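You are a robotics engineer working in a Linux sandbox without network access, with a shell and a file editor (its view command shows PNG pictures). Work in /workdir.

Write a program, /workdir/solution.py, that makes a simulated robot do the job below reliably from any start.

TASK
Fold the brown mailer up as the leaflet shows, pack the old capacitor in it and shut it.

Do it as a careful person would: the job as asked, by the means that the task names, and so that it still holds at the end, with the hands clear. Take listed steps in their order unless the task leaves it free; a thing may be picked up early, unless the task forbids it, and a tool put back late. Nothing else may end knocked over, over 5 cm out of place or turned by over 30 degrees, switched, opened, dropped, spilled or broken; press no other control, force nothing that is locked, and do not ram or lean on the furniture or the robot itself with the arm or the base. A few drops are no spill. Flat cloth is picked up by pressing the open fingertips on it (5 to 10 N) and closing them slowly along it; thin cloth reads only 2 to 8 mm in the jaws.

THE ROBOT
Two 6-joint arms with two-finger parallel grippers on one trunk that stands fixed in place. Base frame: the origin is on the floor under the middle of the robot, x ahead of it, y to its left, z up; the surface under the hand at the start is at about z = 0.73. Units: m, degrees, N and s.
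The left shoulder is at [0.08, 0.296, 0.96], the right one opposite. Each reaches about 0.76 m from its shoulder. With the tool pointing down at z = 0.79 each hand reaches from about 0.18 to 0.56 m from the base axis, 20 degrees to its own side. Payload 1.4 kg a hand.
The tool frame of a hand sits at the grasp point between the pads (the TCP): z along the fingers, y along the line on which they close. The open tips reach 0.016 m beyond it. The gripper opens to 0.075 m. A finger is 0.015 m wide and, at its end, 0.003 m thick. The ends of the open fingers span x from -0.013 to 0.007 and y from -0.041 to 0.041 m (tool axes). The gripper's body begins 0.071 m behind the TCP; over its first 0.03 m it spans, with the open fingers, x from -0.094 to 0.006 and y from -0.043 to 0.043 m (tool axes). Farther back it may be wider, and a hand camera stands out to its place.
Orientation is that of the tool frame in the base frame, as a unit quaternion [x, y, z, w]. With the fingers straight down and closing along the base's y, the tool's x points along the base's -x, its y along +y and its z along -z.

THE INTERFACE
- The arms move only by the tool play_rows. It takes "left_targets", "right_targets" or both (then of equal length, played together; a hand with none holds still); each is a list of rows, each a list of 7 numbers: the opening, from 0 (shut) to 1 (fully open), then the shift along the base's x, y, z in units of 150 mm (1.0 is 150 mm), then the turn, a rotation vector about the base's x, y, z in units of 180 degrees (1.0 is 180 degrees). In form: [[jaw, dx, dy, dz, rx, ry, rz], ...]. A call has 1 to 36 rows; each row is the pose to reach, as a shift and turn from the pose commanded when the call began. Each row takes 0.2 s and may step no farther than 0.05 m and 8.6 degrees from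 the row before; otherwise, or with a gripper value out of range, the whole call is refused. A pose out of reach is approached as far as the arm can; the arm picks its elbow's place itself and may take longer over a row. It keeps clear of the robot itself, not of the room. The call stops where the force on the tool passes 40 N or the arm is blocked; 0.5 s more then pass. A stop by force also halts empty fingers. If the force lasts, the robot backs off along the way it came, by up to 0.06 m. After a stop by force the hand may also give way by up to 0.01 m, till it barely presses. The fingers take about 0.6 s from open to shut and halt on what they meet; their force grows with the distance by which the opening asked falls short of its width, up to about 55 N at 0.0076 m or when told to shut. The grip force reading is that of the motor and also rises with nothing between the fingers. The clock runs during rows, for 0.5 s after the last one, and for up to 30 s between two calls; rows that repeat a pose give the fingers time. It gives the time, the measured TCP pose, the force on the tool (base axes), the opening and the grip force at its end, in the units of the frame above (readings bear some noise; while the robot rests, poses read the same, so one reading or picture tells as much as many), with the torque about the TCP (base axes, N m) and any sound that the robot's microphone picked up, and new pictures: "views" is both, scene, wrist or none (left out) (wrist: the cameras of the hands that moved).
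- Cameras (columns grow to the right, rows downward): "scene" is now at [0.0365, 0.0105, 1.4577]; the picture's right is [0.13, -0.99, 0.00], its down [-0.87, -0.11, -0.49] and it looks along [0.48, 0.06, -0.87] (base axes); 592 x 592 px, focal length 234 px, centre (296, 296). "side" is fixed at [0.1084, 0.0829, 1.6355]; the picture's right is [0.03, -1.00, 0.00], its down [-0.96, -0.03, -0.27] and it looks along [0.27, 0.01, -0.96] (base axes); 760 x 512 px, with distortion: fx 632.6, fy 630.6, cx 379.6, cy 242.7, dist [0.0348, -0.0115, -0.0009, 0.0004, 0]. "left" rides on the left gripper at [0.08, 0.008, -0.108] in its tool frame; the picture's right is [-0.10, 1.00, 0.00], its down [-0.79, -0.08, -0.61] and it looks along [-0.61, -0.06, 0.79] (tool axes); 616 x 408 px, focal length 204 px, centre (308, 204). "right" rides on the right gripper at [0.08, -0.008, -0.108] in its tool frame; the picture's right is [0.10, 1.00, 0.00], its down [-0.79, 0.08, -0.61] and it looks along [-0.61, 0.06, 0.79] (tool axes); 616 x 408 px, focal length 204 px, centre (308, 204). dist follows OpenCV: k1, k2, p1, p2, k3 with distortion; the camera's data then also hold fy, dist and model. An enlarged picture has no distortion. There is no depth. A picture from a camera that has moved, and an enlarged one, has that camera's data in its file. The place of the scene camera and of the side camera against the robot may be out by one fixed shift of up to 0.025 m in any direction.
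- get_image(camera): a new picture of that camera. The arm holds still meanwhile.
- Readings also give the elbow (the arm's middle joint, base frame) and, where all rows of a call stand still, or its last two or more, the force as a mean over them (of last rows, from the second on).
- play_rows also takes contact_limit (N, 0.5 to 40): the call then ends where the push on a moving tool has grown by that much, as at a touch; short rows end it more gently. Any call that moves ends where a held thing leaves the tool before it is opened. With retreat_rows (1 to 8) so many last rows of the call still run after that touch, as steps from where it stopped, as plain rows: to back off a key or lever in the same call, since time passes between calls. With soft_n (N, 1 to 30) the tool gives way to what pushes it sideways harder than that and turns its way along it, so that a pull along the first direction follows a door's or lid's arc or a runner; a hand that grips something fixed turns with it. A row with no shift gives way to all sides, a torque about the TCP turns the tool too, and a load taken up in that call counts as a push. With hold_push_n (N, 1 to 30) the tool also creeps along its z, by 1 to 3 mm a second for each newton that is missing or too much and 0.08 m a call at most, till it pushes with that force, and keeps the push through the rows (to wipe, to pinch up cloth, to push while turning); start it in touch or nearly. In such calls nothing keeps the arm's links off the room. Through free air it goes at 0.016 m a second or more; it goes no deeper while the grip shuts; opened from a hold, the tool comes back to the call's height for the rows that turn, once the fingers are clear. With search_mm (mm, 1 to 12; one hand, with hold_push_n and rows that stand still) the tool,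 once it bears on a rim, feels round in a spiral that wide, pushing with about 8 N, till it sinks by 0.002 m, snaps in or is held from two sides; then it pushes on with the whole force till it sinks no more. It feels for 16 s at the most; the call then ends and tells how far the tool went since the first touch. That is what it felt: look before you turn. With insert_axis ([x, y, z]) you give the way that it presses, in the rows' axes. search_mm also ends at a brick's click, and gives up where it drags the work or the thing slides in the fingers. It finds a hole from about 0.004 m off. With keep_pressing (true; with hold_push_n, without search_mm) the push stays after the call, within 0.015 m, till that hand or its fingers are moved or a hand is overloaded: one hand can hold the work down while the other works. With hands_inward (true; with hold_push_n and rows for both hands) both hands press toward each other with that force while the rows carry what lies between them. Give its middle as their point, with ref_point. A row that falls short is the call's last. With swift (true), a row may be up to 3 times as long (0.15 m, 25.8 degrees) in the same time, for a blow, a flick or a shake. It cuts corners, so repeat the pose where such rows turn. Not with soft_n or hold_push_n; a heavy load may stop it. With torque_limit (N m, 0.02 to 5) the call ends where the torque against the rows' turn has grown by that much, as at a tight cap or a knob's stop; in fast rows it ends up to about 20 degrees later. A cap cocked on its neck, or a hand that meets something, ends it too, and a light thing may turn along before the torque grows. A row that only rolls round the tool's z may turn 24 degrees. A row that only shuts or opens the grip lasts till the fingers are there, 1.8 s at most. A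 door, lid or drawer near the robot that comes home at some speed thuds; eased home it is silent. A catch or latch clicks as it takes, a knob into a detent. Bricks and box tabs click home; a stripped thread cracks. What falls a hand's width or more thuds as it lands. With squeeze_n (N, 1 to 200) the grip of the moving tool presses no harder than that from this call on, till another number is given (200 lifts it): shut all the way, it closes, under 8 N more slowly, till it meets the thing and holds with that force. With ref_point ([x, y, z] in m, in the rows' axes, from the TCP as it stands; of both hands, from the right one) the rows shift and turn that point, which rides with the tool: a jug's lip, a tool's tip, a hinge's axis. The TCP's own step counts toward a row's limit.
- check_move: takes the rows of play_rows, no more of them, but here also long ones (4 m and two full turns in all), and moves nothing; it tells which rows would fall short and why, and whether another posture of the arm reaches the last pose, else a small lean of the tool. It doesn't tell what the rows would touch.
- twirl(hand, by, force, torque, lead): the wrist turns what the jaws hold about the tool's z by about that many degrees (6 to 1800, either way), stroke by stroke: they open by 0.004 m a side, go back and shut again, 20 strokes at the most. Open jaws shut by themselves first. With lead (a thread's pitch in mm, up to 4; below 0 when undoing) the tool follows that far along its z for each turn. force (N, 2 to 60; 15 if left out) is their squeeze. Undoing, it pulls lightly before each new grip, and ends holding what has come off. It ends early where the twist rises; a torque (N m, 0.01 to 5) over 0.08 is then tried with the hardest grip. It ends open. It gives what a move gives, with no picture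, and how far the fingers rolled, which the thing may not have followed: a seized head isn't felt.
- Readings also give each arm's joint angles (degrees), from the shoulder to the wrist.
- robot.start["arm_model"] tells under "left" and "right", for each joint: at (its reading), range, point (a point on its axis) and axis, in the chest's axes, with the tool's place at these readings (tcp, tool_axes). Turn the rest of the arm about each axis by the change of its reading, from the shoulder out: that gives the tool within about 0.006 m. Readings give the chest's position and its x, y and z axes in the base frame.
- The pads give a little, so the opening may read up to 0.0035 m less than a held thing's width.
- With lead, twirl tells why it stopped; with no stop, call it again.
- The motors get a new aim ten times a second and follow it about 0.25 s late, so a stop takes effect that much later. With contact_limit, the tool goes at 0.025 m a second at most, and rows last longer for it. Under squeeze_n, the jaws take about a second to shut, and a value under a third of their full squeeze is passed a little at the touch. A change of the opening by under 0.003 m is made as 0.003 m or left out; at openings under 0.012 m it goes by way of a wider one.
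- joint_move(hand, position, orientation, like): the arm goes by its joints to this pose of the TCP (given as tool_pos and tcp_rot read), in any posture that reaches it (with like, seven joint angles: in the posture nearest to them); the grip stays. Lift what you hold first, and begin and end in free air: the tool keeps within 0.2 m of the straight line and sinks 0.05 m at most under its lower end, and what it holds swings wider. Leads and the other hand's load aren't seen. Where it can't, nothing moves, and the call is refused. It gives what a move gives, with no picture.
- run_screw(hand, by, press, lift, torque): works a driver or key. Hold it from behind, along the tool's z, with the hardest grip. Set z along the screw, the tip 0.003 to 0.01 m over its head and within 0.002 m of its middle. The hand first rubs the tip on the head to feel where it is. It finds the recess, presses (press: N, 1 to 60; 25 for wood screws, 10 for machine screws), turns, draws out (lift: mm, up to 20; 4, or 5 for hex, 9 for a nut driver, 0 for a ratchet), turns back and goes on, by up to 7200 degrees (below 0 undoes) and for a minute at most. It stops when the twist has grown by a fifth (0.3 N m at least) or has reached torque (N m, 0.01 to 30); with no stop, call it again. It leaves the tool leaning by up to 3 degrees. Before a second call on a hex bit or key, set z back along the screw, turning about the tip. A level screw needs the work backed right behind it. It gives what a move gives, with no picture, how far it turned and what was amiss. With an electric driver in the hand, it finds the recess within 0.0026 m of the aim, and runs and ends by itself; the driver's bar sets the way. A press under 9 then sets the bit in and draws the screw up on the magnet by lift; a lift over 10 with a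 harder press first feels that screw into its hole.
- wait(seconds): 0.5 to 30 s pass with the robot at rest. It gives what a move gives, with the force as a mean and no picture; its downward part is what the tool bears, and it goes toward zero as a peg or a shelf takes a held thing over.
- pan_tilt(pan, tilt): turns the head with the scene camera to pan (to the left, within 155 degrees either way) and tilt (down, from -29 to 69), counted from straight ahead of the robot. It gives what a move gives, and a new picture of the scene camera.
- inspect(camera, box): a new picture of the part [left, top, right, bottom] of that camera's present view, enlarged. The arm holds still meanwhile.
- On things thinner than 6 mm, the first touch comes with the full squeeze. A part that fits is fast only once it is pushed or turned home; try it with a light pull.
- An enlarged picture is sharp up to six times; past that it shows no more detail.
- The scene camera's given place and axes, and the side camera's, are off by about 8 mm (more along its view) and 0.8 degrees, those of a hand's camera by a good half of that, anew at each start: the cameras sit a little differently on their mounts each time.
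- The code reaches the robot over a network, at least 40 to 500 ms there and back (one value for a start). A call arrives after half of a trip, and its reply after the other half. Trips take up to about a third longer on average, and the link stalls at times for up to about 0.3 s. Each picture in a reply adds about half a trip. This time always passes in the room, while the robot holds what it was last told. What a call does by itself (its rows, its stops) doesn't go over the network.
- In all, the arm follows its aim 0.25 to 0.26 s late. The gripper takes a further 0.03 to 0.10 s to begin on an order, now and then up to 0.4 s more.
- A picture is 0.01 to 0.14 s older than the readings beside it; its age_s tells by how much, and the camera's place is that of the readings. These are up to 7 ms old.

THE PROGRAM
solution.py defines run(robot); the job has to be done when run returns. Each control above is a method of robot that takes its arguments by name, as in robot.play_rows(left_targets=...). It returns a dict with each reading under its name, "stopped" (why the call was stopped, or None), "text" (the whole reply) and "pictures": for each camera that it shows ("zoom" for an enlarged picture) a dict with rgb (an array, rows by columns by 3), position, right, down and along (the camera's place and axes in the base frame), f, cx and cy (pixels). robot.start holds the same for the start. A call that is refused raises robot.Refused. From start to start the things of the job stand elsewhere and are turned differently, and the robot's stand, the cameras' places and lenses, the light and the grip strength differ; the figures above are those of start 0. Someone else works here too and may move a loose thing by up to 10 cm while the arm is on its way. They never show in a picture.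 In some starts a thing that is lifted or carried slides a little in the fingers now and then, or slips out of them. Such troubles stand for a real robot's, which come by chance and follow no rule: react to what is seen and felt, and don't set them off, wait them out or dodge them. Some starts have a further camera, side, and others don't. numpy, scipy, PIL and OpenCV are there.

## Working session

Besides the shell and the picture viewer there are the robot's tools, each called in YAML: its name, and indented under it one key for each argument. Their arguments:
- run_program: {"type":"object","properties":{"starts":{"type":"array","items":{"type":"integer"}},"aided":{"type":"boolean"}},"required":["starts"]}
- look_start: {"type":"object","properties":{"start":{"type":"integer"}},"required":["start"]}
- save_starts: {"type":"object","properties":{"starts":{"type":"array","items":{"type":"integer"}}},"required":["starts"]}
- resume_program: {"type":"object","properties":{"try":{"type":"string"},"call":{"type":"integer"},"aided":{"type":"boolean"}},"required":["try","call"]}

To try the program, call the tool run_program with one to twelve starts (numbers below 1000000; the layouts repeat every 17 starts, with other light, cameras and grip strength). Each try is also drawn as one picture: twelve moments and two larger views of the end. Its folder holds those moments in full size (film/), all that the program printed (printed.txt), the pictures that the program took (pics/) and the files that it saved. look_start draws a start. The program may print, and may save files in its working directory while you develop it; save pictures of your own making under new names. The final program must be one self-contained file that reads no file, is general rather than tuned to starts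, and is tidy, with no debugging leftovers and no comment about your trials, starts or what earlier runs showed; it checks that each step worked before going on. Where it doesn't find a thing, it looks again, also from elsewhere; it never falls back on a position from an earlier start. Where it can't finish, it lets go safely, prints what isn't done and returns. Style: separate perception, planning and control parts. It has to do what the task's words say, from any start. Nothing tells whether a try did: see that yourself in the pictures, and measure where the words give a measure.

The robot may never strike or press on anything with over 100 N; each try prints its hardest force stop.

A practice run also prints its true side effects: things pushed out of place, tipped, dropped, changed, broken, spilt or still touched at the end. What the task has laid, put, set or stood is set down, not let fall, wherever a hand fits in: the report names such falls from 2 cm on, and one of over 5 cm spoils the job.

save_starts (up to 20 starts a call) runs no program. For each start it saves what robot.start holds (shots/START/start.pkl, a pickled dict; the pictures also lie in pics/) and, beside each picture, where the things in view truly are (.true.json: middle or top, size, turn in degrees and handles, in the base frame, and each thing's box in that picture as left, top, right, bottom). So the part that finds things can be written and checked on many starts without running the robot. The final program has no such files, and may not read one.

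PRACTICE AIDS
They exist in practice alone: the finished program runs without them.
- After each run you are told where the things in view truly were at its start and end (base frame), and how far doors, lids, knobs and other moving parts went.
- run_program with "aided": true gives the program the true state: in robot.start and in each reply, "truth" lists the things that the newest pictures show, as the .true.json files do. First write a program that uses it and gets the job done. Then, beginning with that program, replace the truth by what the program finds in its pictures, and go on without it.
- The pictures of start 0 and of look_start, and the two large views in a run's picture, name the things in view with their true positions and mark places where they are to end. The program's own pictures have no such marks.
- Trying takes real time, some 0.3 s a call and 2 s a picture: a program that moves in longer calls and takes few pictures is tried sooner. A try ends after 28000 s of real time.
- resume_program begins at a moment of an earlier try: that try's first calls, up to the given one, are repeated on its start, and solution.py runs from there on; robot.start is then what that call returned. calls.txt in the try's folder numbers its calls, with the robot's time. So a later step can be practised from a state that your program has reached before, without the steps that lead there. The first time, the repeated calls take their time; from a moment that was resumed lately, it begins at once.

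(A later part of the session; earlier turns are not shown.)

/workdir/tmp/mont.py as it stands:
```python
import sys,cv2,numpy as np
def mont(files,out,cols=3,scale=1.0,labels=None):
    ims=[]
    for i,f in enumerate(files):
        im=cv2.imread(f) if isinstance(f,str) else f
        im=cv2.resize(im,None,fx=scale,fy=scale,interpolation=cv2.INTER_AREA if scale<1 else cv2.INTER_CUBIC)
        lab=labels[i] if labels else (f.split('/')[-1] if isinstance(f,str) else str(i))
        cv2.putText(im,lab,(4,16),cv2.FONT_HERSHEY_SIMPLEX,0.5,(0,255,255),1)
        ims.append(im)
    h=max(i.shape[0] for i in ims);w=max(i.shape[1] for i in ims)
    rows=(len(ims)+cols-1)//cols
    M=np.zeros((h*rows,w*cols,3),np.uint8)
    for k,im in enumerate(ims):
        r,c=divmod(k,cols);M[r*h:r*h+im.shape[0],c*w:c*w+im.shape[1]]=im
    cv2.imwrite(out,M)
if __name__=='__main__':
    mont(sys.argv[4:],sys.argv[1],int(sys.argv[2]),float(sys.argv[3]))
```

```bash
cd /workdir && cat dev/ops.py dev/e3.py dev/e1.py dev/dbg.py
```

```text
class Push:
    """one hand (hold) presses the box on the table, the other goes through the stages; a stage is a list of (key, box angles)"""
    def __init__(s, hand, hold, angles): s.hand = hand; s.hold = hold; s.angles = angles; s.stages = {}
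    def add(s, stage, key, state): s.stages.setdefault(stage, []).append((key, {**s.angles, **state}))
    def touch(s, stage, state, panel, spot, R, force=0., gap=0., back=0., up=0., face=1):
        key = touch({**s.angles, **state}, panel, spot, R, force, gap, face); key.p = key.p - back * R[:, 2] + up * UP
        key.p[2] = max(key.p[2], 4 - (FINGERS @ R.T)[:, 2].min()); s.add(stage, key, state); return key
def steps(a, b, size): return np.linspace(a, b, int(abs(b - a) / size) + 2)[1:]
def holder(pose, z, force, s=1):
    x, y, *tilt = pose; return press_key((s * x, y, z), blend([(0, *tilt)], 0, s), force)
HAND = {1: 'right', -1: 'left'}
TILTS = {
 'back': dict(x=-8, knots=[(0, 332, 41, 37), (46, 293, 33, 42), (90, 300, 25, 35), (155, 305, 25, 30)], hold=(-135, -20, 311, -16, -48)),
 'back ear': dict(knots=[(0, 230, 32, -24), (90, 269, 29, -43), (150, 255, 24, -50)], hold=(-34, -7, 175, -32, -6)),
 'front ear': dict(knots=[(0, 346, 26, -16), (90, 232, 27, -31), (150, 193, 28, 7)], hold=(-48, 17, 276, -10, -36)),
 'side': dict(knots=[(0, 270, 32, -20), (90, 270, 24, -30), (180, 270, 26, -30)], hold=(-38, 2, 276, -15, -31)),
 'wing': dict(knots=[(0,0,50,0),(90,0,50,0),(150,0,50,0)], hold=(-30,-5,195,-25,-35)),
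 'fold tuck': dict(x=35, goal=106, knots=[(0, 76, 20, 0)], hold=(-85, -20, 0, -62, -20)),
 'shut': dict(x=0, flip=-1, knots=[(0, 0, 28, 0)])}
def raise_back(A, goal, T=TILTS['back']):
    """a fingertip under the tuck swings the lid up, slides down it onto the back wall and bends that over"""
    P = Push('right', holder(T['hold'], 3, 15), A); a = A['back']; rest = sprung(goal)
    def at(stage, t, lid, panel, y, force=0., slide=0., **kw):
        state = {'back': t, 'lid': lid, 'tuck': A['tuck'] + 3.3 * force * (panel == 'tuck')}; k = P.touch(stage, state, panel, (T['x'], y), blend(T['knots'], t), force, **kw)
        k.F = k.F - slide * force * placements({**A, **state})[panel][0][:, 1]; return k
    out = lifted(at('lift', a, A['lid'], 'tuck', 242), 24, Y)
    P.add('in', lifted(out, 60, UP), {}); P.add('in', lifted(out, 8, UP), {}); P.add('in', out, {})
    for t in steps(a, 88, 12): at('lift', t, min(14, A['lid'] + t - a), 'tuck', 242, 2.3 * min(1, .5 + (t - a) / 30))
    for t, lid, force in ((74, 10, 1.5), (60, 6, .8), (46, 2, 0)): at('lift', t, lid, 'tuck', 242, force)
    for panel, y, gap in (('tuck', 242, 16), ('tuck', 214, 16), ('lid', 200, 12), ('lid', 195, 0)): at('shift', 46, 2, panel, y, gap=gap)
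    for t, lid, y, force, slide in ((60, 6, 195, 1, 0), (74, 10, 195, 2, 0), (88, 9, 165, 3.4, .55), (100, 8, 135, 4, .55), (112, 5, 114, 5.3, .55)): at('push', t, lid, 'lid', y, force, slide)
    for t, y, force, slide in ((124, 99, 7, .55), (140, 97, 9, .2)): at('push', t, 3, 'back', y, force, slide)
    for t, force in ((152, 12), (160, 16), (goal, 20), (goal, 22)): at('crease', t, min(3, 152 - t), 'back', 97, force)
    for t in steps(goal, rest + 8, 20): at('out', t, 3, 'back', 97, 7 * (t - rest) / (goal - rest))
    at('out', rest, 4, 'back', 96, gap=18); at('out', rest, 4, 'back', 96, gap=25, back=70)
    return P
def flap_push(A, name, goal, T=None):
    """a fingertip swings an ear or a wing round its upright crease"""
    kind, s = name; T = T or TILTS[kind]; a = A[name]; rest = sprung(goal) + 3
    spot, force, give, z = {'back ear': ((129, 72), 2, 0, 3), 'front ear': ((129, -72), 2, 0, 3), 'wing': ((111, 147), 5, 9, 35)}[kind]
    P = Push(HAND[s], holder(T['hold'], z, 14, s), A)
    def at(stage, t, load=0., **kw):
        P.touch(stage, {name: t, 'lid': A['lid'] + give * load * cosd(t)}, name, (s * spot[0], spot[1]), blend(T['knots'], t, s), force * load, **kw)
    at('in', a, gap=12, back=65); at('in', a, gap=12); at('in', a)
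    for t in steps(a, goal, 15): at('push', t, min(1, .4 + (t - a) / 40))
    for t in steps(goal, rest, 20): at('out', t, .8 * (t - rest) / (goal - rest))
    at('out', rest, gap=12); at('out', rest, gap=12, back=65)
    return P
def fold_wing(A, s, T):
    """one finger passes behind the lid, the other swings the wing round; then the jaws crease it against the lid"""
    P = Push(HAND[s], holder(T['hold'], 35, 17, s), A); K = np.array(T['knots'], float); a = A['wing', s]
    def at(stage, wing, x, depth, w, force=(0, 0), finger=1, back=0.):
        state = {('wing', s): wing, 'lid': A['lid'] + 1.6 * force[1]}; Q, t = placements({**A, **state})['lid']
        yaw, lean, twist = [np.interp(wing, K[:, 0], K[:, i]) for i in (1, 2, 3)]; yaw /= 2; R = Rx(twist) @ Rz(s * yaw) @ aim(90 + 90 * s, s * lean, 0)
        key = Key(t + Q @ vec(s * x, 152, depth) - back * R[:, 2], R, w, Q @ vec(-s * force[0], 0, force[1]), (6, -finger * np.sign(R[1, 1]), 16), ZERO); P.add(stage, key, state)
    def arc(stage, t, force=0., gap=0., **kw):
        r = 29 - 4 * t / 90; at(stage, t, 81.7 + r * cosd(t) + (1.5 + gap) * sind(t), r * sind(t) - (1.5 + gap) * cosd(t) - 3, 40, (force * sind(t), force * cosd(t)), **kw)
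    arc('in', a, gap=12, back=50); arc('in', a, gap=12); arc('in', a, gap=2)
    for t in steps(a, 90, 15): arc('push', t, (4 + t / 90) * min(1, .4 + (t - a) / 40))
    for wing, x, w in ((110, 72, 38), (128, 60, 35), (140, 48, 32), (142, 42, 30)): at('push', wing, x, -4, w, (5, 0), -1)
    for w in (22, 14, 14, 14): at('clamp', 160, 42, -2, w, (0, 0), -1)
    for wing, w in ((155, 22), (145, 29), (135, 35), (122, 41), (105, 46), (90, 50), (88, 58), (88, 70)): at('out', wing, 42, -3 - (w > 55) * 6, w, (0, 0), -1)
    at('out', 88, 80, -10, 70, (0, 0), -1); at('out', 88, 100, -10, 70, (0, 0), -1, 30)
    return P
def nudge(A, wall, s=1):
    """a fingertip sets a wall upright: the front wall itself, the back wall by a wing of the lid"""
    P = Push(HAND[s], side_hold(s), A); a = min(A[wall], 85)
    panel, spot, force, R = (('wing', s), (s * 108, 166), 1.5, aim(90 + s * 177, s * 44, -4)) if wall == 'back' else ('front', (s * 62, -94), 3, aim(90 + s * 250, s * 32, -18))
    def at(stage, t, force=0., **kw): P.touch(stage, {wall: t}, panel, spot, R, force, **kw)
    at('in', a - 8, gap=10, back=65); at('in', a - 8, gap=10); at('push', a); at('push', (a + 96) / 2, force * .7); at('push', 96, force); at('push', 96, force)
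    at('out', 90); at('out', 88, gap=15); at('out', 88, gap=15, back=65)
    return P
SIDE=dict(hold=(-30, -9, 266, -21, -28),tilt=-30,y=-11)
def side_hold(s): return holder(SIDE['hold'], 3, 16, s)
def far_hold(A, s):
    if A['outer', -s] < 75: return holder((-116, -12, 270, -20, -27), 3, 16, s)
    return ridge_hold(s, -85, -20, 0, -62, -25)
def ridge_hold(s, x, y, roll, lean, tilt):
    R = across(s, lean, roll, tilt); return Key(vec(x * s, y, 59) + 12 * R[:, 2], R, 0., -18 * UP, TIP, ZERO)
def side_names(s): return [(n, s) for n in ('outer', 'top', 'inner')]
def across(s, lean, roll=0., tilt=-28): return Ry(s * lean) @ aim(270 + s * roll, 0, tilt)
def raise_side(A, s):
    """the jaws take the curled inner wall and stand the outer wall up by it"""
    P = Push(HAND[s], side_hold(s), A); outer, top, inner = side_names(s); a = A[outer]; curl = A[top] + A[inner]; first = max(55, a + curl + 15)
    def at(stage, o, slope, force=0., w=0.):
        state = {outer: o, inner: slope - o - A[top]}; Q, t = placements({**A, **state})[inner]
        key = Key(t + Q @ vec(s * 176, -8, 0), across(s, 90 - slope, 0, -32), w, force * vec(-s * sind(o), 0, cosd(o)), TIP, ZERO); P.add(stage, key, state); return key
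    Q, t = placements(A)[inner]; edge = t + Q @ vec(s * 204, -8, 0); R = across(s, 90 - first, 0, -32)
    low = vec(edge[0] + s * 10, -8, max(6, edge[2] - 22)); ready = Key(low + OPEN / 2 * vec(-s * sind(first), 0, cosd(first)), R, OPEN, ZERO, TIP, ZERO)
    for up in (70, 10, 0): P.add('in', lifted(ready, up, UP), {})
    for _ in range(3): at('pinch', a, first)
    for o in steps(a, 93, 15): at('push', o, first + (100 - first) * (o - a) / (93 - a), 2.6)
    at('out', 70, (150 + curl) / 2, 1); at('out', 50, 50 + curl); P.add('out', lifted(at('out', 50, 50 + curl, w=30), 55), {outer: 48})
    return P
class RollSide(Push):
    """the inner finger rolls the side over the ears and holds it there, while the outer finger swings onto the ridge and presses the tabs home"""
    W = 50.; R = 30; CREASE = vec(91, 0, 58)
    def __init__(s, A, side):
        super().__init__(HAND[side], side_hold(side), A); s.s = side; outer, top, inner = s.names = side_names(side)
        s.at = (6, -side * np.sign(across(side, 0)[0, 1]), 16); a = A[outer]; curl = A[inner]; firm = curl + .7 * min(curl * .67 + 11, 35)
        def at(stage, o, t, i, lean, force=0., **kw):
            k = s.touch(stage, {outer: o, top: t, inner: i}, inner, (side * (151 + s.R), SIDE['y'] + 5), across(side, lean), force, **kw)
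            k.w = s.W; k.at = (0,) + s.at[1:]
        for gap, back in ((10, 50), (10, 0), (2, 0)): at('in', a, A[top], curl, 26, gap=gap, back=back)
        for o in steps(a, 90, 15): u = (o - a) / (90 - a); at('push', o, A[top] + 7 * u, curl + (firm - curl) * u, 26, u * 3.3)
        for i in steps(firm, max(90, firm + 5), 12): at('roll', 90, A[top] + 10, i, 22, 4.2)
        for slope in (205, 222, 240): s.add('wipe', s.wipe(slope, 6), {outer: 90, top: 15, inner: slope - 105})
        for x, z, lean, w in ((76, 33, 3, 22), (81, 31, 0, 15), (81, 31, 0, 15), (81, 31, 0, 15), (83, 31, -6, 12), (85, 31, -12, 10), (85, 31, -16, 10)):
            s.add('squeeze' if lean >= 0 else 'rock', Key(vec(side * x, SIDE['y'], z), across(side, lean, 0, SIDE['tilt']), w, -5 * UP, s.at, ZERO, w), {outer: 90, top: 50, inner: 125})
        for w in (12, 20, 35, 50): s.add('open', s.against(85, 37, w, -16), {})
        s.finish(85, 35); s.far = far_hold(A, side)
    def against(s, x, z, w, lean, roll=0.): return Key(vec(s.s * x, SIDE['y'], z), across(s.s, lean, roll, SIDE['tilt']), w, vec(7 * s.s, 0, 1), s.at, ZERO)
    def wipe(s, slope, force):
        along = vec(cosd(slope), 0, sind(slope)); normal = cross(along, Y); u = np.clip((slope - 190) / 50, 0, 1); m = vec(s.s, 1, 1)
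        p = s.CREASE + s.R * along - 1.5 * normal + SIDE['y'] * Y
        return Key(p * m, across(s.s, 20 - 15 * u, 0, -28 + u * (SIDE['tilt'] + 28)), s.W, (force * normal + 1.5 * (1 - u) * along) * m, s.at, ZERO)
    def finish(s, x, z):
        """the last stages, for the inner fingertip resting on the wall at x, z"""
        for stage in ('turn', 'press', 'out'): s.stages.pop(stage, None)
        shut = dict(zip(s.names, (90, 90, 90))); tip = (6, -s.at[1], 16); w = np.clip((63 - z) / sind(-SIDE['tilt']), 44, 64)
        turn = np.degrees(np.arccos((91.5 - min(x, 85) + .1 * (63 - z)) / w))
        for u in (0, .33, .67, 1): last = s.against(x, z, w, -12 + 6 * u, turn * u); s.add('turn', last, shut)
        spot = last.point(tip); lever = last.p - spot
        for z, side, force in ((59, 7, 2), (57, 5, 10), (55, 3, 20), (54, 2.5, 23), (54, 2, 26), (54, 3, 29), (54, 1.5, 30)):
            F = side * s.s * X; s.add('press', Key(vec(*spot[:2], z), last.R, w, F - force * UP, tip, cross(lever, F)), shut)
        for x, z in ((0, 54), (-8, 64), (-8, 125)): s.add('out', Key(vec(spot[0] + s.s * x, spot[1] - .5 * (z - 54), z), last.R, w, ZERO, tip, ZERO), shut)
def fold_tuck(A, T):
    """the jaws take the tuck from its free edge and bend it forward, tilting the lid back"""
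    P = Push('right', ridge_hold(1, *T['hold']), A); _, slope, skew, _ = T['knots'][0]; a = A['tuck']; goal = T['goal']; rest = sprung(goal); lean = slope - goal
    def at(stage, lid, tuck, w=0., load=0., back=0.):
        state = {'lid': lid, 'tuck': tuck}; Q, t = placements({**A, **state})['tuck']; R = Q @ Rx(-90) @ aim(0, skew, 0); Q0 = placements({**A, **state})['lid'][0]
        P.add(stage, Key(t + Q @ vec(T['x'], 223, 0) - back * R[:, 2], R, w, -6.3 * load * Q0[:, 2], TIP, 340 * load * X), state)
    at('in', A['lid'], a, 60, back=60); at('in', A['lid'], a, 60)
    for _ in range(3): at('pinch', A['lid'], a)
    for u in np.linspace(0, 1, 8)[1:]: at('push', A['lid'] + (lean - A['lid']) * u, a + (goal - a) * u, load=min(1, 3 * u))
    at('push', lean, goal, load=1)
    for u in (.7, .35, 0): at('out', lean * (.4 + .6 * u), rest + (goal - rest) * u, load=u)
    for back in (0, 0, 55): at('out', lean * .4, rest, 45, back=back)
    return P
def shut_lid(A, T):
    """the open jaws straddle the lid's front corner: one finger brings the lid down and steers the tuck in, the other presses the lid home"""
    P = Push('right', None, A); _, _, beta, _ = T['knots'][0]; start, rest = A['lid'], A['tuck']; r, a = 28, 55
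    R = grip(90, 0, beta, T['flip']); edge = 6 if R[2, 0] < 0 else -7; side = np.sign(R[1, 1])
    def spots(lid, tuck):
        place = placements({**A, 'lid': lid, 'tuck': tuck}); (Q1, t1), (Q2, t2) = place['lid'], place['tuck']
        return t1 + Q1 @ vec(T['x'], 105 + a, -1.5), t2 + Q2 @ vec(T['x'], 209.8 + r, -1.5), Q1, Q2
    def span(lid, tuck): d = np.subtract(*spots(lid, tuck)[:2]); return -np.degrees(np.arctan2(d[2], d[1])), norm(d)
    def on_tuck(stage, lid, tuck, shut=0., press=0., hover=None, gap=0.):
        p1, p2, Q1, Q2 = spots(lid, tuck); lean, w = hover or span(lid, tuck); push = min(340, 7.3 * (tuck - rest)) / r
        along = np.clip((shut - press * a - push * (r + 105 * cosd(tuck))) / (105 * sind(tuck)), -.4 * push, .4 * push); F1 = press * (Q1 @ vec(0, .3, 1))
        P.add(stage, Key(p2 - gap * Q2[:, 2], grip(90, lean, beta, T['flip']), w, F1 + Q2 @ vec(0, along, push), (edge, -side, 16), cross(p1 - p2, F1), push / 6 * (press > 0)), {'lid': lid, 'tuck': tuck})
    def on_lid(stage, lid, lean, w, press=0., gap=0.):
        p1, _, Q1, _ = spots(lid, 90); P.add(stage, Key(p1 - gap * Q1[:, 2], grip(90, lean, beta, T['flip']), w, press * Q1[:, 2], (edge, side, 16), ZERO), {'lid': lid, 'tuck': 177 - lid})
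    lean, w = span(54, rest + 21); hover = lambda lid: (lean - 10 - (52 - lid) / 2, w)
    for gap in (35, 12, 0): on_tuck('in', start, rest, hover=hover(start), gap=gap)
    for lid in steps(start, 52, 12): u = min(1, (lid - start) / 20); on_tuck('push', lid, rest + 21 * u, 340 * u, hover=hover(lid))
    for tuck, press in zip(np.linspace(rest + 21, 114, 5), (3, 6, 9, 11, 11)): on_tuck('bend', 54, tuck, 340, press)
    for lid in (58, 62, 66, 70): on_tuck('enter', lid, 114, 340, 11)
    lean, w = span(70, 114)
    for more, back, press in ((6, 0, 9), (14, 4, 8), (28, 8, 8)): on_lid('free', 71, lean + back, min(OPEN, w + more), press)
    for lid, press in ((76, 12), (82, 14), (87, 16), (90, 20), (91, 24)): on_lid('press', lid, lean + 8, OPEN, press)
    for press, gap in ((10, 0), (0, 0), (0, 15), (0, 70)): on_lid('out', 90, lean + 8, OPEN, press, gap)
    return P
def fitted(B, make, T, enough=5, tip=30):
    """the push with its hand tilts adapted to where the box stands"""
    P = make(T); meant = []; n = len(T['knots']); o = HANDS[P.hand == 'left']
    clouds = [c[c[:, 2] > 4] for stage in P.stages.values() for c in (box_cloud(a) for _, a in stage)]; swept = np.vstack([c[i % 3::3] for i, c in enumerate(clouds[::2])])
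    def margin(x):
        P = make({**T, 'knots': np.array(T['knots']) + np.c_[np.zeros(n), x[:n]], 'hold': np.array(T['hold']) + np.r_[0, 0, x[n]]})
        keys = [k for stage in P.stages.values() for k, _ in stage]
        _, m, C = loaded(B.A[P.hand].reach, keys, B.f); _, mh, H = loaded(B.A[o].reach, [P.hold, lifted(P.hold, 60)], B.f); table, body = room_gap(np.vstack([C, H]))
        box = [hand_gap((c - k.tcp()) @ k.R, k.w, tip).min() for k, c in zip(keys, clouds)] + [hand_gap((swept - P.hold.tcp()) @ P.hold.R, 0, 16).min()]
        box = 1.5 * np.array(box); meant.append(np.maximum(0, enough + 2 - box))
        S = np.r_[m, mh, table - 8, (body - 30) / 2, box + meant[0], (arms_gap(C, H[:1]) - 35) / 2]
        return -(np.maximum(0, enough + 2 - S) ** 2).sum() - .002 * ((x / (2, 1, 1)) ** 2).sum(), S.min(), P
    x = np.zeros((n + 1, 3)); best = first = margin(x)
    for size in (8, 8, 4, 4):
        for i in np.ndindex(*x.shape):
            for sign in (1, -1):
                if best[1] >= enough: break
                y = x.copy(); y[i] += sign * size * (2 if i[1] == 0 else 1); trial = margin(y)
                if trial[0] > best[0]: x, best = y, trial; break
    print(f'  fitted {first[1]:.0f}->{best[1]:.0f}', x.astype(int).tolist() if x.any() else '')
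    return best[2]
def track(B, h, keys, gain=.7, most=25, tag=None):
    """go through the keys one by one, making up for what the fingertip lags"""
    extra = ZERO
    for k in keys:
        B.go(h, Key(k.p + extra, k.R, k.w, k.F, k.at, k.M), step=12); lag = k.p - B.tip(h, k.at)
        if tag: B.show(f'   lag {fmt(lag)} x {fmt(extra)}')
        extra = extra + gain * lag; extra *= min(1, most / max(norm(extra), 1e-6))
def hold_on(B, h, key):
    light = Key(key.p - 2 * UP, key.R, key.w, ZERO, key.at); way = UP if key.p[2] > 40 else None
    travel(B, h, lifted(key, 90 if way is None else 40, way)); B.go(h, lifted(key, 8, way), lifted(key, 3, way), light, key, step=15)
def let_go(B, h):
    key = B.A[h].key; B.send({h: B.A[h].commands(fill(key, [lifted(key, 0), lifted(key, 90) if key.p[2] < TABLE + 40 else lifted(key, 40, UP)]))})
def check(B, P):
    h = P.hand; o = HANDS[h == 'left']; out = {}
    for name, stage in P.stages.items():
        keys = [k for k, _ in stage]; q, m, C = loaded(B.A[h].reach, keys, B.f)
        out[name] = fmt([m.min(), room_gap(C)[0].min(), min(hand_gap((box_cloud(a) - k.tcp()) @ k.R, k.w, 34).min() for k, a in stage), arms_gap(C, loaded(B.A[o].reach, [P.far if name in ('rock', 'open', 'turn', 'press', 'out') and hasattr(P, 'far') else P.hold], B.f)[2]).min()])
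    print('   check', out, 'hold', fmt([hand_gap((np.vstack([box_cloud(a) for st in P.stages.values() for _, a in st]) - P.hold.tcp()) @ P.hold.R, 0, 20).min()]))
def shut_jaws(B, h, most=8):
    for _ in range(5):
        if B.A[h].opening < most: return
        B.note(B.r.wait(seconds=.5))
def perform(B, P, tag='', each=0, held=False, keep=False, tracked=()):
    h = P.hand; o = HANDS[h == 'left']
    if globals().get('CHECK'): check(B, P)
    if not held: home(B, h)
    if not held and P.hold: hold_on(B, o, P.hold); B.show(' hold', o)
    travel(B, h, P.stages['in'][0][0])
    for name in sorted(P.stages, key=lambda n: n != 'in'):
        if name == 'rock': let_go(B, o); hold_on(B, o, P.far); B.show(' far', h)
        if name == 'turn':
            up = 37
            for _ in range(4):
                z = B.tip(h, P.at)[2]
                if z > 33.5: break
                up += 39 - z; B.go(h, P.against(85, up, 50, -16)); B.show('   up', h)
        if name == 'turn': p = B.tip(h, P.at); P.finish(abs(p[0]), p[2])
        keys = [k for k, _ in P.stages[name]]; n = 1 if name in ('press', 'crease') else each if each and name not in ('in', 'out') else len(keys)
        if name in tracked: track(B, h, keys, tag=each); keys = []
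        for i in range(0, len(keys), n):
            if name == 'out' and globals().get('SNAP'): SNAP(B)
            r = B.go(h, *keys[i:i + n], step=12, **({'squeeze_n': {'pinch': 30, 'squeeze': 50, 'clamp': 25, 'bend': 30}[name]} if name in ('pinch', 'squeeze', 'clamp', 'bend') else {}))
            if i + n < len(keys): B.show(f'   {i + n}', h, quiet=True)
            if name == 'press' and 'click' in r['text'] and P.hold: break
        if name == 'pinch': shut_jaws(B, h)
        if name in ('in', 'push', 'shift') and name not in tracked: B.settle(h)
        if name not in ('in', 'out'): B.show(f' {tag} {name}', h)
    B.angles = P.stages['out'][-1][1]
    if not keep: home(B, h)
    if P.hold and not keep: let_go(B, o); home(B, o)
    sense(B, () if keep else ('left', 'right', 'scene')); B.show(tag + ' done')
def camera_of(pic): return np.array(pic['position']) * 1000, np.array([pic['right'], pic['down'], pic['along']]).T
def behind_hand(eye, P, w):
    """whether the hand hides points (tool frame) from its camera at eye"""
    d = P - eye; t = (6 - eye[0]) / np.minimum(d[..., 0], -1e-6); y, z = abs(eye[1] + t * d[..., 1]), eye[2] + t * d[..., 2]
    return (z < 21) & (y < w / 2 + 6 + .5 * (21 - z)) & (t < 1)
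def viewpoints(B, h, count):
    a = B.A[h]; rng = np.random.default_rng(0); N = 6000; eye, axes = a.mount
    p = rng.uniform((260, -60, 860), (500, 300, 1000), (N, 3)) * (1, 1 if h == 'left' else -1, 1)
    R = (Rotation.from_rotvec(rng.uniform(-.8, .8, (N, 3)) * (1, 1, 0)) * Rotation.from_rotvec(rng.uniform(0, 2 * np.pi, (N, 1)) * UP)).as_matrix() @ DOWN
    q, m, C = a.reach.solve(p, R); table, body = room_gap(C)
    ok = (m > 12) & (table > 70) & (body > 50) & (arms_gap(C, arm_balls(B.A[HANDS[h == 'left']])) > 60) & ((C[..., 1] - RADII).min(1) > -400) & ((C[..., 0] + RADII).max(1) < 570)
    p, R, q = p[ok], R[ok], q[ok]; P = (B.f.out(box_cloud({})[::12]) - p[:, None]) @ R; d = (P - eye) @ axes
    seen = ((abs(d[..., 0]) < 1.3 * d[..., 2]) & (abs(d[..., 1]) < .85 * d[..., 2]) & ~behind_hand(eye, P, 0)).mean(1)
    good = np.flatnonzero(seen >= min(.85, np.sort(seen)[-80])); chosen = [good[np.argmax(seen[good])]]
    apart = lambda i, j: np.linalg.norm((q[i][:, None] - q[j]) * (1, 1.5, 1, .7, .7, .4), axis=-1)
    while len(chosen) < count: chosen.append(good[apart(good, chosen).min(1).argmax()])
    order = [chosen.pop(0)]
    while chosen: order.append(chosen.pop(int(apart(chosen, order[-1:]).argmin())))
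    print(h, len(p), len(good), seen[order].round(2))
    return [Key(p[i], R[i], 0., ZERO, (0, 0, 0), ZERO) for i in order]
def zoom_on(B, cam, pos, axes, P, margin):
    pic = B.pics[cam]; d = (P - pos) @ axes; d = d[d[:, 2] > 20]; uv = d[:, :2] / d[:, 2:] * pic['f'] + (pic['cx'], pic['cy']); size = pic['rgb'].shape[1::-1]
    box = np.r_[np.clip(uv.min(0) - margin, 0, size), np.clip(uv.max(0) + margin, 0, size)].astype(int).tolist()
    return B.note(B.r.inspect(camera=cam, box=box))['pictures']['zoom']
def run(robot):
    B = Bot(robot); D = dict(start={k: v for k, v in robot.start.items()}, views=[]); B.things = np.zeros((0, 4)); B.angles = {}
    for h, a in B.A.items():
        a.reach = Reach(a.K); p, R = a.K.fk(a.q); pos, axes = camera_of(B.pics[h]); a.mount = (pos - p) @ R, R.T @ axes
    PARK = dict(left=vec(250, 450, 1000), right=vec(250, -300, 1000))
    for h in HANDS: B.jm(h, PARK[h], DOWN)
    D['scene'] = B.note(robot.pan_tilt(pan=5, tilt=60))['pictures']['scene']; B.f = B.true_frame(); D['truth0'] = dict(B.T)
    D['table'] = zoom_on(B, 'scene', *camera_of(D['scene']), np.array([(x, y, TABLE) for x in (150, 850) for y in (-520, 650)]), 0)
    D['blank'] = zoom_on(B, 'scene', *camera_of(D['scene']), B.f.out(box_cloud({})), 15)
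    for h, a in B.A.items():
        D['fingers', h] = B.note(robot.inspect(camera=h, box=[218, 140, 398, 260]))['pictures']['zoom'], a.opening
        D['down', h] = B.note(robot.get_image(camera=h))['pictures'][h], a.q.copy()
        for key in viewpoints(B, h, 9):
            B.send({h: a.commands(route(B, h, key))}); B.note(robot.wait(seconds=.5)); p, R = a.K.fk(a.q)
            pic = zoom_on(B, h, p + R @ a.mount[0], R @ a.mount[1], B.f.out(box_cloud({})), 30)
            D['views'].append(dict(h=h, pic=pic, q=a.q.copy(), qc=a.qc.copy(), slip=a.slip.copy(), truth=dict(B.T)))
        B.send({h: a.commands(route(B, h, Key(PARK[h], DOWN, OPEN, ZERO, (0, 0, 0), ZERO)))})
    D['mount'] = {h: a.mount for h, a in B.A.items()}; pickle.dump(D, open('cal.pkl', 'wb')); print(B.last['time_s'])
def run(robot):
    B=setup(robot)
    park(B,vec(330,-370),0)
    for s in (1,-1): stroke(B,INNER[s])
    carry(B,Frame([410,50,730],-150))
    for goal in (140,140,140,155,155):
        if B.angles['front']<86: stroke(B,FRONT,goal)
    stroke(B,TUCK)
    perform(B,raise_back(B.angles,164),'back'); need(B.angles['back']>70,'back')
    carry(B,Frame([420,0,730],-90)); need(abs(B.f.yaw+90)<8,'carry')
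    for s in (-1,1):
        for e in ('back ear','front ear'): perform(B,flap_push(B.angles,(e,s),152),e)
    perform(B,nudge(B.angles,'front'),'nf',keep=True); perform(B,nudge(B.angles,'back'),'nb',0,True,True)
    for s in (1,-1):
        perform(B,raise_side(B.angles,s),'raise',0,s==1,True)
        perform(B,RollSide(B.angles,s),'roll',0,True); need(B.angles['top',s]>80,'side')
    B.look(170); pack(B); B.look(170)
    for s in (1,-1): perform(B,flap_push(B.angles,('wing',s),152),'wing',3)
    B.look(170)
STATES = {}
_note = Bot.note
def remember(B):
    STATES[round(B.last['time_s'], 1)] = dict(f=(B.f.t, B.f.yaw), angles=dict(getattr(B, 'angles', {})), things=getattr(B, 'things', None),
        A={h: (a.qc, a.goal, a.slip, dict(a.key.__dict__), a.jaw, a.off) for h, a in B.A.items()})
    pickle.dump(STATES, open('states.pkl', 'wb'))
_send = Bot.send
def send(B, C, **kw):
    try: return _send(B, C, **kw)
    finally: remember(B)
Bot.send = send
def restore(robot, run):
    robot.start['arm_model'] = pickle.load(open('/workdir/shots/12/start.pkl', 'rb'))['arm_model']
    B = Bot(robot); S = pickle.load(open(f'/workdir/runs/{run}/states.pkl', 'rb')); t = max(k for k in S if k <= robot.start['time_s'] + .11); S = S[t]
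    B.f = Frame(*S['f']); B.angles = S['angles']; B.things = S['things']
    for h, a in B.A.items():
        a.qc, a.goal, a.slip, k, a.jaw, a.off = S['A'][h]; a.key = Key(); a.key.__dict__.update(k); a.reach = Reach(a.K)
    return B
def allangles(B, *names): print('     ', ' '.join(f"{''.join(w[0] for w in n.split())}={t['now']:.1f}" for n, t in sorted(B.T.items()) if 'now' in t and (not names or any(m in n for m in names))))
def zoom(B, cam, c, size):
    pic = B.note(B.r.get_image(camera=cam))['pictures'][cam]; P = B.f.out(c); u = project(pic, P); w = size * pic['f'] / norm(P - np.array(pic['position']) * 1000)
    H, W = pic['rgb'].shape[:2]; box = [int(max(0, u[0] - w)), int(max(0, u[1] - w)), int(min(W, u[0] + w)), int(min(H, u[1] + w))]
    if box[2] - box[0] > 8 and box[3] - box[1] > 8: B.note(B.r.inspect(camera=cam, box=box))
```

```bash
cd /workdir && cat tmp/c2.py tmp/c5.py tmp/c6.py tmp/lib.py v.sh; grep -n "NAMES\|def sense\|def true_frame\|def show\|def fmt\|def say\|def debug\|def look" -A8 old/dev_ctx9/*.py | head -150
```

```text
import sys,pickle,time;sys.path.insert(0,'/workdir')
exec(''.join(open(f'/workdir/dev/{n}.py').read() for n in ('core','box','plan','see')))
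from scipy.optimize import least_squares
DD=pickle.load(open('/workdir/tmp/cal.pkl','rb'))
# linearised joint fit: per start/arm offsets+mount, shared extra terms; true blank pose is free per start
def rows(D,v,K):
    h=v['h'];eye,axes=D['mount'][h]
    pn,An=v['nom'];Rn=An@axes.T;q=K.ik(pn-Rn@eye,Rn,v['q'],clip=False)[0]
    return q
data=[]
for d,D in DD.items():
    Ks={h:Chain(D['start'],h) for h in HANDS}
    for v in D['views']: v['q2']=rows(D,v,Ks[v['h']])
    data.append((D,Ks))
def grav(K,q):
    p,R,P,A=K.links(q); W=P[3]; com=[((P[1]+P[2])/2,1.),((P[2]+P[3])/2,1.),(p+R@vec(-40,0,-110),1.)]
    T=np.zeros((3,6))
    for i,(c,m) in enumerate(com):
        n=(2,3,6)[i]; T[i,:n]=(cross(A,c-P)[:n]@(-UP))/1000*9.81
    return T
def extra(K,v,s):
    G=v.setdefault('G',grav(K,v['q2'])); e=np.zeros(6)
    e[1]=s[0]*G[1,1]+s[1]*G[2,1]; e[2]=s[2]*G[1,2]+s[3]*G[2,2]; e[3]=s[4]*G[2,3]; e[4]=s[5]*G[2,4]; e[5]=s[6]*G[2,5]
    e+=s[7:13]*v['slip']; e[3:]+=s[13:16]*np.tanh(G[2,3:]/.1)
    return np.radians(e)
def res(D,Ks,x,s,use=None):
    f=Frame(*D['frame']);mid=f.t;Q=Rz(x[2]);out=[]
    for i,v in enumerate(D['views']):
        h=v['h'];y=x[3:15] if h=='left' else x[15:27];eye,axes=D['mount'][h];K=Ks[h]
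        p,R=K.fk(v['q2']+np.radians(y[:6])+extra(K,v,s));pos=p+R@(eye+y[6:9]);A=R@expm(np.radians(y[9:]))@axes
        mp=mid+Q@(v['pos']-mid)+vec(x[0],x[1],0);mA=Q@v['axes']
        tip=(vec(0,0,16)-eye)@axes
        out.append(np.r_[(pos+A@tip)-(mp+mA@tip),np.degrees(logm(A@mA.T))])
    return np.array(out)
PRI=np.r_[30,30,3,[1.,2,2,2.5,2.5,2.5,4,4,4,.4,.4,.4]*2]
W=vec(1,1,1,.25,.25,.25)
def jac(f,x):
    r=f(x);return r,np.stack([(f(x+1e-3*e)-r)/1e-3 for e in np.eye(len(x))],1)
def solve(free):
    s=np.zeros(16);Xs=[np.zeros(27) for _ in data]
    for it in range(3):
        H=np.eye(16)*np.where(free,1,1e12);g=H@s;parts=[]
        for (D,Ks),x in zip(data,Xs):
            r,J=jac(lambda z:(res(D,Ks,z[:27],z[27:])/W).ravel(),np.r_[x,s]);A,Bm=J[:,:27],J[:,27:]
            Hi=np.linalg.inv(A.T@A+np.diag(PRI**-2.));gx=A.T@r+x/PRI**2
            H+=Bm.T@Bm-Bm.T@A@Hi@A.T@Bm;g+=Bm.T@r-Bm.T@A@Hi@gx;parts.append((Hi,gx,A.T@Bm))
        ds=-np.linalg.solve(H,g);s=s+ds;Xs=[x-Hi@(gx+AB@ds) for x,(Hi,gx,AB) in zip(Xs,parts)]
    R=np.vstack([res(D,Ks,x,s) for (D,Ks),x in zip(data,Xs)]);print('rms',R.std(0).round(2),'s',s.round(3),'sd',np.sqrt(np.diag(np.linalg.inv(H))).round(2));return s,Xs
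solve(np.zeros(16,bool));s,Xs=solve(np.ones(16,bool))
for x in Xs: print(x[:3].round(1),x[3:15].round(1),x[15:].round(1))
pickle.dump((s,Xs),open('/workdir/tmp/cal2.pkl','wb'))
exec(open('/workdir/tmp/c1.py').read().split("out={}")[0])
DD=pickle.load(open('/workdir/tmp/cal.pkl','rb'));ims=[]
for d,D2 in DD.items():
    D=pickle.load(open(d,'rb'));t=D['truth0']['old capacitor'];f=Frame(vec(*(np.array(t['centre'][:2])*1000),730),t['yaw']);C=f.out([(x,y,z) for x in(-50.5,50.5) for y in(-26,26) for z in(0,32)]);c=[]
    for v,w in zip(D['views']+[dict(pic=D['blank']),dict(pic=D['table'])],D2['views']+[D2['scene_fit']]*2):
        V=View(v['pic'],w['pos'],w['axes']);uv=V.project(C);H,W=V.brown.shape
        if uv.min()>3 and uv[:,0].max()<W-3 and uv[:,1].max()<H-3:
            m=uv.mean(0);r=np.ptp(uv,axis=0).max()*.7;k=150/r;im=cv2.warpAffine(v['pic']['rgb'][...,::-1],np.array([[k,0,150-k*m[0]],[0,k,150-k*m[1]]]),(300,300),flags=cv2.INTER_CUBIC)
            for u in (uv-m)*k+150: cv2.circle(im,tuple(int(x) for x in u),2,(0,255,0),-1)
            c.append((r,im))
    ims+=[x[1] for x in sorted(c[:-1],key=lambda x:-x[0])[:2]+c[-1:]]
mont(ims,'/workdir/tmp/a.png',5,1)
from lib import *
load("core","box","see","survey");np.set_printoptions(precision=2,suppress=True,linewidth=200)
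def tframe(T): c=np.array(T[""]["centre"])*1000; return Frame(vec(c[0],c[1],730),T[""]["yaw"])
DD=pickle.load(open('/workdir/tmp/cal.pkl','rb'));ims=[]
for d,D2 in DD.items():
    D=pickle.load(open(d,'rb'));t=D['truth0']['old capacitor'];c=Frame(vec(*(np.array(t['centre'][:2])*1000),730),t['yaw']);f=tframe(D['truth0'])
    V=View(D['table'],*camera_of(D['table']));t0=time.time();b,sc=find_blank(V);print(d[18:25],(b.t-f.t)[:2],wrap(b.yaw-f.yaw),round(sc,2),round(time.time()-t0,1),end=' | ')
    V=View(D['table'],D2['scene_fit']['pos'],D2['scene_fit']['axes']);k=find_can(V);print(c.into(k.t).round(1)[:2],round(wrap(2*(k.yaw-c.yaw))/2),end=' | ')
    r=survey_room(V,f,k);print(r.near,r.right)
    im=AREA.seen(V,V.rgb).astype('u1')[...,::-1].copy();im[(r.free<1)]//=2;im[r.free<1,2]+=100;im[(abs(AREA.x-r.near)<2)|(abs(AREA.y-r.right)<2)]=(0,255,0);ims.append(im[::-1,::-1].copy())
mont(ims,'/workdir/tmp/a.png',3,1.5)
import sys,pickle,time,glob,os;sys.path.insert(0,'/workdir/tmp')
from mont import mont
def load(*names): exec(''.join(open(f'/workdir/dev/{n}.py').read() for n in names),sys.modules['__main__'].__dict__)
#!/bin/bash
# v.sh cols scale idx...   montage of the newest run's pictures (idx into sorted non-start pictures)
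cd /workdir; rm -f tmp/a.png; python3 - "$@" <<'P'
import sys,glob,os;sys.path.insert(0,'tmp');from mont import mont
d=os.environ.get('RUN') or sorted(glob.glob('runs/*'),key=os.path.getmtime)[-1]
F=[f for f in sorted(glob.glob(d+'/pics/*.png'),key=lambda f:int(os.path.basename(f).split('_')[0])) if '/000_' not in f]
print(d,len(F))
I=[int(a) for a in sys.argv[3:]] or range(len(F))
mont([F[i] for i in I],'tmp/a.png',int(sys.argv[1]),float(sys.argv[2]))
P
old/dev_ctx9/core.py:30:def fmt(v, n=0): return ','.join(f'{x + 0:.{n}f}'.replace('-0', '0') if abs(x) < .5 and n == 0 else f'{x:.{n}f}' for x in v)
old/dev_ctx9/core.py-31-class Failed(Exception): pass
old/dev_ctx9/core.py-32-class Chain:
old/dev_ctx9/core.py-33-    USED = [0, 1, 3, 4, 5, 6]
old/dev_ctx9/core.py-34-    def __init__(s, start, h):
old/dev_ctx9/core.py-35-        m = start['arm_model'][h]; U = s.USED
old/dev_ctx9/core.py-36-        o = vec(0, 0, round(start['chest position'][2], 3))
old/dev_ctx9/core.py-37-        s.at = np.radians(m['at'])[U]; s.lim = np.radians(m['range'])[U]
old/dev_ctx9/core.py-38-        s.pt = (np.array(m['point'])[U] + o) * 1000; s.ax = np.array(m['axis'])[U]; s.ax /= np.linalg.norm(s.ax, axis=1)[:, None]
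--
old/dev_ctx9/core.py:191:    def true_frame(s):
old/dev_ctx9/core.py-192-        """floor pose from the truth's hinge pivots"""
old/dev_ctx9/core.py-193-        t = s.T['']; c = np.array(t['centre']) * 1000; return Frame(vec(c[0], c[1], 730), t['yaw'])
old/dev_ctx9/core.py:194:    def show(s, tag, h=None, quiet=False):
old/dev_ctx9/core.py-195-        o = tag
old/dev_ctx9/core.py-196-        if h:
old/dev_ctx9/core.py-197-            a = s.A[h]; p = s.tip(h, a.key.at); o += f' p {fmt(p)} e {fmt(p - s.f.into(a.key.p))} F {fmt(s.f.R.T @ a.force(a.key.at))}' + (f' w {a.opening:.0f}' if a.opening > .6 else '')
old/dev_ctx9/core.py-198-        now = {n: t['now'] for n, t in sorted(s.T.items()) if 'now' in t}; was = s.__dict__.setdefault('shown', {})
old/dev_ctx9/core.py-199-        o += ' | ' + ' '.join(f"{''.join(w[0] for w in n.split())}={a:.0f}" for n, a in now.items() if abs(a - was.get(n, 0)) > 1.5)
old/dev_ctx9/core.py-200-        was.update({n: a for n, a in now.items() if abs(a - was.get(n, 0)) > 1.5})
old/dev_ctx9/core.py-201-        t = s.T['']; d = s.f.into(np.array(t['centre']) * 1000); dy = (t['yaw'] - s.f.yaw + 180) % 360 - 180
old/dev_ctx9/core.py-202-        if norm(d[:2]) > 1.5 or abs(dy) > 1.2 or t['tilt'] > 1: o += f" box {d[0]:.0f},{d[1]:.0f},{d[2]:.0f} y{dy:.0f} t{t['tilt']}"
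--
old/dev_ctx9/core.py:204:    def look(s, size=150, c=(0, 0, 30), cam='scene'):
old/dev_ctx9/core.py-205-        pic = s.pics[cam]; u = project(pic, s.f.out(c)); w = size * pic['f'] / 750
old/dev_ctx9/core.py-206-        return s.note(s.r.inspect(camera=cam, box=[int(u[0] - w), int(u[1] - w), int(u[0] + w), int(u[1] + w)]))
old/dev_ctx9/core.py-207-def grip(head, lean=0., beta=0., flip=1):
old/dev_ctx9/core.py-208-    """jaws close along `head`; lean>0: the hand's top goes toward `head`; beta tilts it along the hinge"""
old/dev_ctx9/core.py-209-    return Rz(head) @ Ry(lean) @ Rx(beta) @ DOWN @ Rz(90 * flip)
old/dev_ctx9/core.py-210-def setup(robot, home=True):
old/dev_ctx9/core.py-211-    B = Bot(robot); B.A['left'].off = np.radians([-0.07, 0.64, -0.34, 0.25, 0.56, -0.46]); B.A['right'].off = np.radians([-0.33, -1.03, 2.23, -3.0, -0.2, 3.0])
old/dev_ctx9/core.py-212-    for a in B.A.values(): a.resync()
--
old/dev_ctx9/crease.py:29:    def say(s, B, t):
old/dev_ctx9/crease.py-30-        if not globals().get('LOUD'): return
old/dev_ctx9/crease.py-31-        h = s.h; p = B.tip(h, s.at)
old/dev_ctx9/crease.py:32:        print(f'  {t}: w {B.A[h].opening:.1f} gf {B.last[h + "_grasp_force"]} F {norm(B.last[h + "_wrist_force"]):.0f} lean {s.lean(B):.1f} d {(p - s.e) @ s.flap.n:.1f}/{s.d:.0f} z {p[2]:.1f}', B.ang(*[NAMES[c] for c in s.flap.creases]))
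old/dev_ctx9/crease.py-33-    def land(s, B, lean, F):
old/dev_ctx9/crease.py-34-        travel(B, s.h, s.key(lean, w=OPEN, up=80, F=0))
old/dev_ctx9/crease.py-35-        B.go(s.h, *[s.key(lean, w=OPEN, up=u, F=0) for u in (s.flap.L * sind(s.th0) + 20, 6, 2, -2)], s.key(lean, w=OPEN, F=.1), s.key(lean, w=OPEN, F=F), step=10)
old/dev_ctx9/crease.py-36-    def stroke(s, B, goal=0):
old/dev_ctx9/crease.py-37-        first = s.th0 < 15; f = s.flap; h = s.h
old/dev_ctx9/crease.py-38-        s.land(B, -5 if first else 0, .99)
old/dev_ctx9/crease.py-39-        if first: s.say(B, 'land'); s.askew = np.clip(s.lean(B) + 2.3, -2.5, 3)
old/dev_ctx9/crease.py-40-        if s.th0 < STEEP:
--
old/dev_ctx9/curl1.py:15:    def say(t): print(f'{t}: w {A.opening*1000:.1f} lean {lean_of(B,h,d):.1f} f2 {(B.tip(h)[0]-e-B.M(B.truth()[""]["centre"]))@d:.1f} ang',ang(B,*name))
old/dev_ctx9/curl1.py-16-    w=L+gap+10; width(w); p=e+(gap+4)*d+3*up; l0=2.6-bias
old/dev_ctx9/curl1.py-17-    B.go(h,(p+30*up,R(l0),w/75,Z),(p+6*up,),step=10)
old/dev_ctx9/curl1.py-18-    for k,top in enumerate(tops):
old/dev_ctx9/curl1.py-19-        B.go(h,(p-2*up,),(None,None,None,-P*up),step=8)
old/dev_ctx9/curl1.py-20-        if k==0:
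old/dev_ctx9/curl1.py-21-            w=L+gap; width(w); B.go(h,(p,None,w/75))
old/dev_ctx9/curl1.py-22-        B.go(h,(p,None,0),(p,),(p,),(p,),(p,),(p,),squeeze_n=9); width(A.opening*1000); B.go(h,(p,)); say(' shut')
old/dev_ctx9/curl1.py-23-        B.go(h,(p,R(-abs(top))),ang=3); width(A.opening*1000); say(f' top {top}')
--
old/dev_ctx9/mot.py:95:    def show(s,tag,h=None,keys=None):
old/dev_ctx9/mot.py-96-        T=s.truth(); o=tag
old/dev_ctx9/mot.py-97-        if h:
old/dev_ctx9/mot.py-98-            p=s.tip(h)[0]; o+=f' tip {p.round(1)} err {(p-s.tip(h,True)[0]).round(1)} F {(s.FR.T@s.A[h].force()).round(1)}'
old/dev_ctx9/mot.py-99-        o+=' | '+' '.join(f"{''.join(w[0] for w in n.split())}={t['now']:.1f}" for n,t in sorted(T.items()) if 'now' in t and abs(t['now'])>0.3)
old/dev_ctx9/mot.py-100-        if '' in T: o+=f" | box {s.M(T['']['centre']).round()} {T['']['yaw']} tilt {T['']['tilt']}"
old/dev_ctx9/mot.py-101-        print(o)
old/dev_ctx9/mot.py:102:    def look(s,size=150,c=(0,0,30),cam='scene'):
old/dev_ctx9/mot.py-103-        pic=s.r.start['pictures'][cam] if not hasattr(s,'scene') else s.scene
old/dev_ctx9/mot.py-104-        u=project(pic,s.W(c)); w=size*pic['f']/750
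old/dev_ctx9/mot.py-105-        return s.note(s.r.inspect(camera=cam,box=[int(u[0]-w),int(u[1]-w),int(u[0]+w),int(u[1]+w)]))
old/dev_ctx9/mot.py-106-def tool(heading,tilt,roll=0):
old/dev_ctx9/mot.py-107-    """fingers lean `tilt` from straight down so that they point toward `heading` (deg in the work frame); roll 0: camera behind/below, 180: above"""
old/dev_ctx9/mot.py-108-    return Rz(heading)@Ry(-tilt)@DOWN@Rz(roll)
--
old/dev_ctx9/plan.py:64:NAMES = {'front': 'front wall', 'back': 'back wall', 'lid': 'lid', 'tuck': 'tuck flap'}
old/dev_ctx9/plan.py-65-for s_, n_ in ((1, 'right'), (-1, 'left')):
old/dev_ctx9/plan.py:66:    for a_, b_ in (('front ear', 'front ear'), ('back ear', 'back ear'), ('outer', 'outer wall'), ('top', 'wall top'), ('inner', 'inner wall'), ('wing', 'lid wing')): NAMES[a_, s_] = f'{n_} {b_}'
old/dev_ctx9/plan.py:67:def sense(B, cams=()):
old/dev_ctx9/plan.py-68-    """box frame and angles from the truth"""
old/dev_ctx9/plan.py-69-    name = lambda t: t['name'].replace('brown mailer', '').strip()
old/dev_ctx9/plan.py-70-    B.note(B.r.wait(seconds=0.5)); T = {name(t): t for t in B.last['truth']}
old/dev_ctx9/plan.py-71-    for cam in cams or (('scene',) if len(T) < 17 else ()): B.note(B.r.get_image(camera=cam)); T.update({name(t): t for t in B.last['truth']})
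old/dev_ctx9/plan.py-72-    P = [(0, 0)]; Q = [T['']['centre'][:2]]
old/dev_ctx9/plan.py-73-    for n, p in (('front wall', (0, -54)), ('back wall', (0, 54)), ('right outer wall', (93.3, 0)), ('left outer wall', (-93.3, 0))):
old/dev_ctx9/plan.py-74-        if n in T: P.append(p); Q.append(T[n]['pivot'][:2])
old/dev_ctx9/plan.py-75-    P = np.array(P, float); Q = np.array(Q) * 1000; p, q = P - P.mean(0), Q - Q.mean(0)
--
old/dev_ctx9/plan.py:78:    B.angles = {k: T[n]['now'] if n in T else B.T[n]['now'] if n in B.T and 'ear' in n else old.get(k, 0.) for k, n in NAMES.items()}
old/dev_ctx9/plan.py-79-    if 'back wall' not in T and 'lid' in T: p = B.f.into(np.array(T['lid']['pivot']) * 1000); B.angles['back'] = np.degrees(np.arctan2(p[2] - 1.5, p[1] - 54))
old/dev_ctx9/plan.py:80:    missing = [n for n in NAMES.values() if n not in T]
old/dev_ctx9/plan.py-81-    
old/dev_ctx9/plan.py-82-def setup(robot, keep=False):
old/dev_ctx9/plan.py-83-    st = pickle.load(open('/workdir/shots/12/start.pkl', 'rb')) if 'arm_model' not in robot.start else robot.start
old/dev_ctx9/plan.py-84-    robot.start['arm_model'] = st['arm_model']
old/dev_ctx9/plan.py-85-    B = Bot(robot); B.A['left'].off = np.radians([-0.07, 0.64, -0.34, 0.25, 0.56, -0.46]); B.A['right'].off = np.radians([-0.33, -1.03, 2.23, -3.0, -0.2, 3.0])
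old/dev_ctx9/plan.py-86-    for a in B.A.values(): a.resync(); a.reach = Reach(a.K)
old/dev_ctx9/plan.py-87-    B.things = np.zeros((0, 4))
old/dev_ctx9/plan.py-88-    for h in () if keep else HANDS: B.jm(h, REST[h].p, REST[h].R)
--
old/dev_ctx9/see.py:2:def lookup(image, uv, outside=np.nan):
old/dev_ctx9/see.py-3-    flat = uv.reshape(-1, uv.shape[-2], 2).astype('f4')
old/dev_ctx9/see.py-4-    return cv2.remap(image, flat, None, cv2.INTER_LINEAR, borderMode=cv2.BORDER_CONSTANT, borderValue=(outside,) * 4).reshape(uv.shape[:-1] + image.shape[2:])
old/dev_ctx9/see.py-5-class View:
old/dev_ctx9/see.py-6-    """a picture and the place of its camera; `brown` is bright on card and about zero on all that is grey, white or black"""
old/dev_ctx9/see.py-7-    def __init__(s, pic, pos, axes):
old/dev_ctx9/see.py-8-        s.pos = pos; s.axes = axes; s.f = pic['f']; s.centre = vec(pic['cx'], pic['cy']) - .5
old/dev_ctx9/see.py-9-        s.rgb = cv2.GaussianBlur(pic['rgb'].astype('f4'), (0, 0), .7); small = cv2.resize(s.rgb, None, fx=.125, fy=.125, interpolation=cv2.INTER_AREA).reshape(-1, 3)
old/dev_ctx9/see.py-10-        small = small[small[:, 1] > .6 * np.median(small[:, 1])]; s.cast = np.percentile(small[:, 0] / (small[:, 2] + 1), 15)
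```

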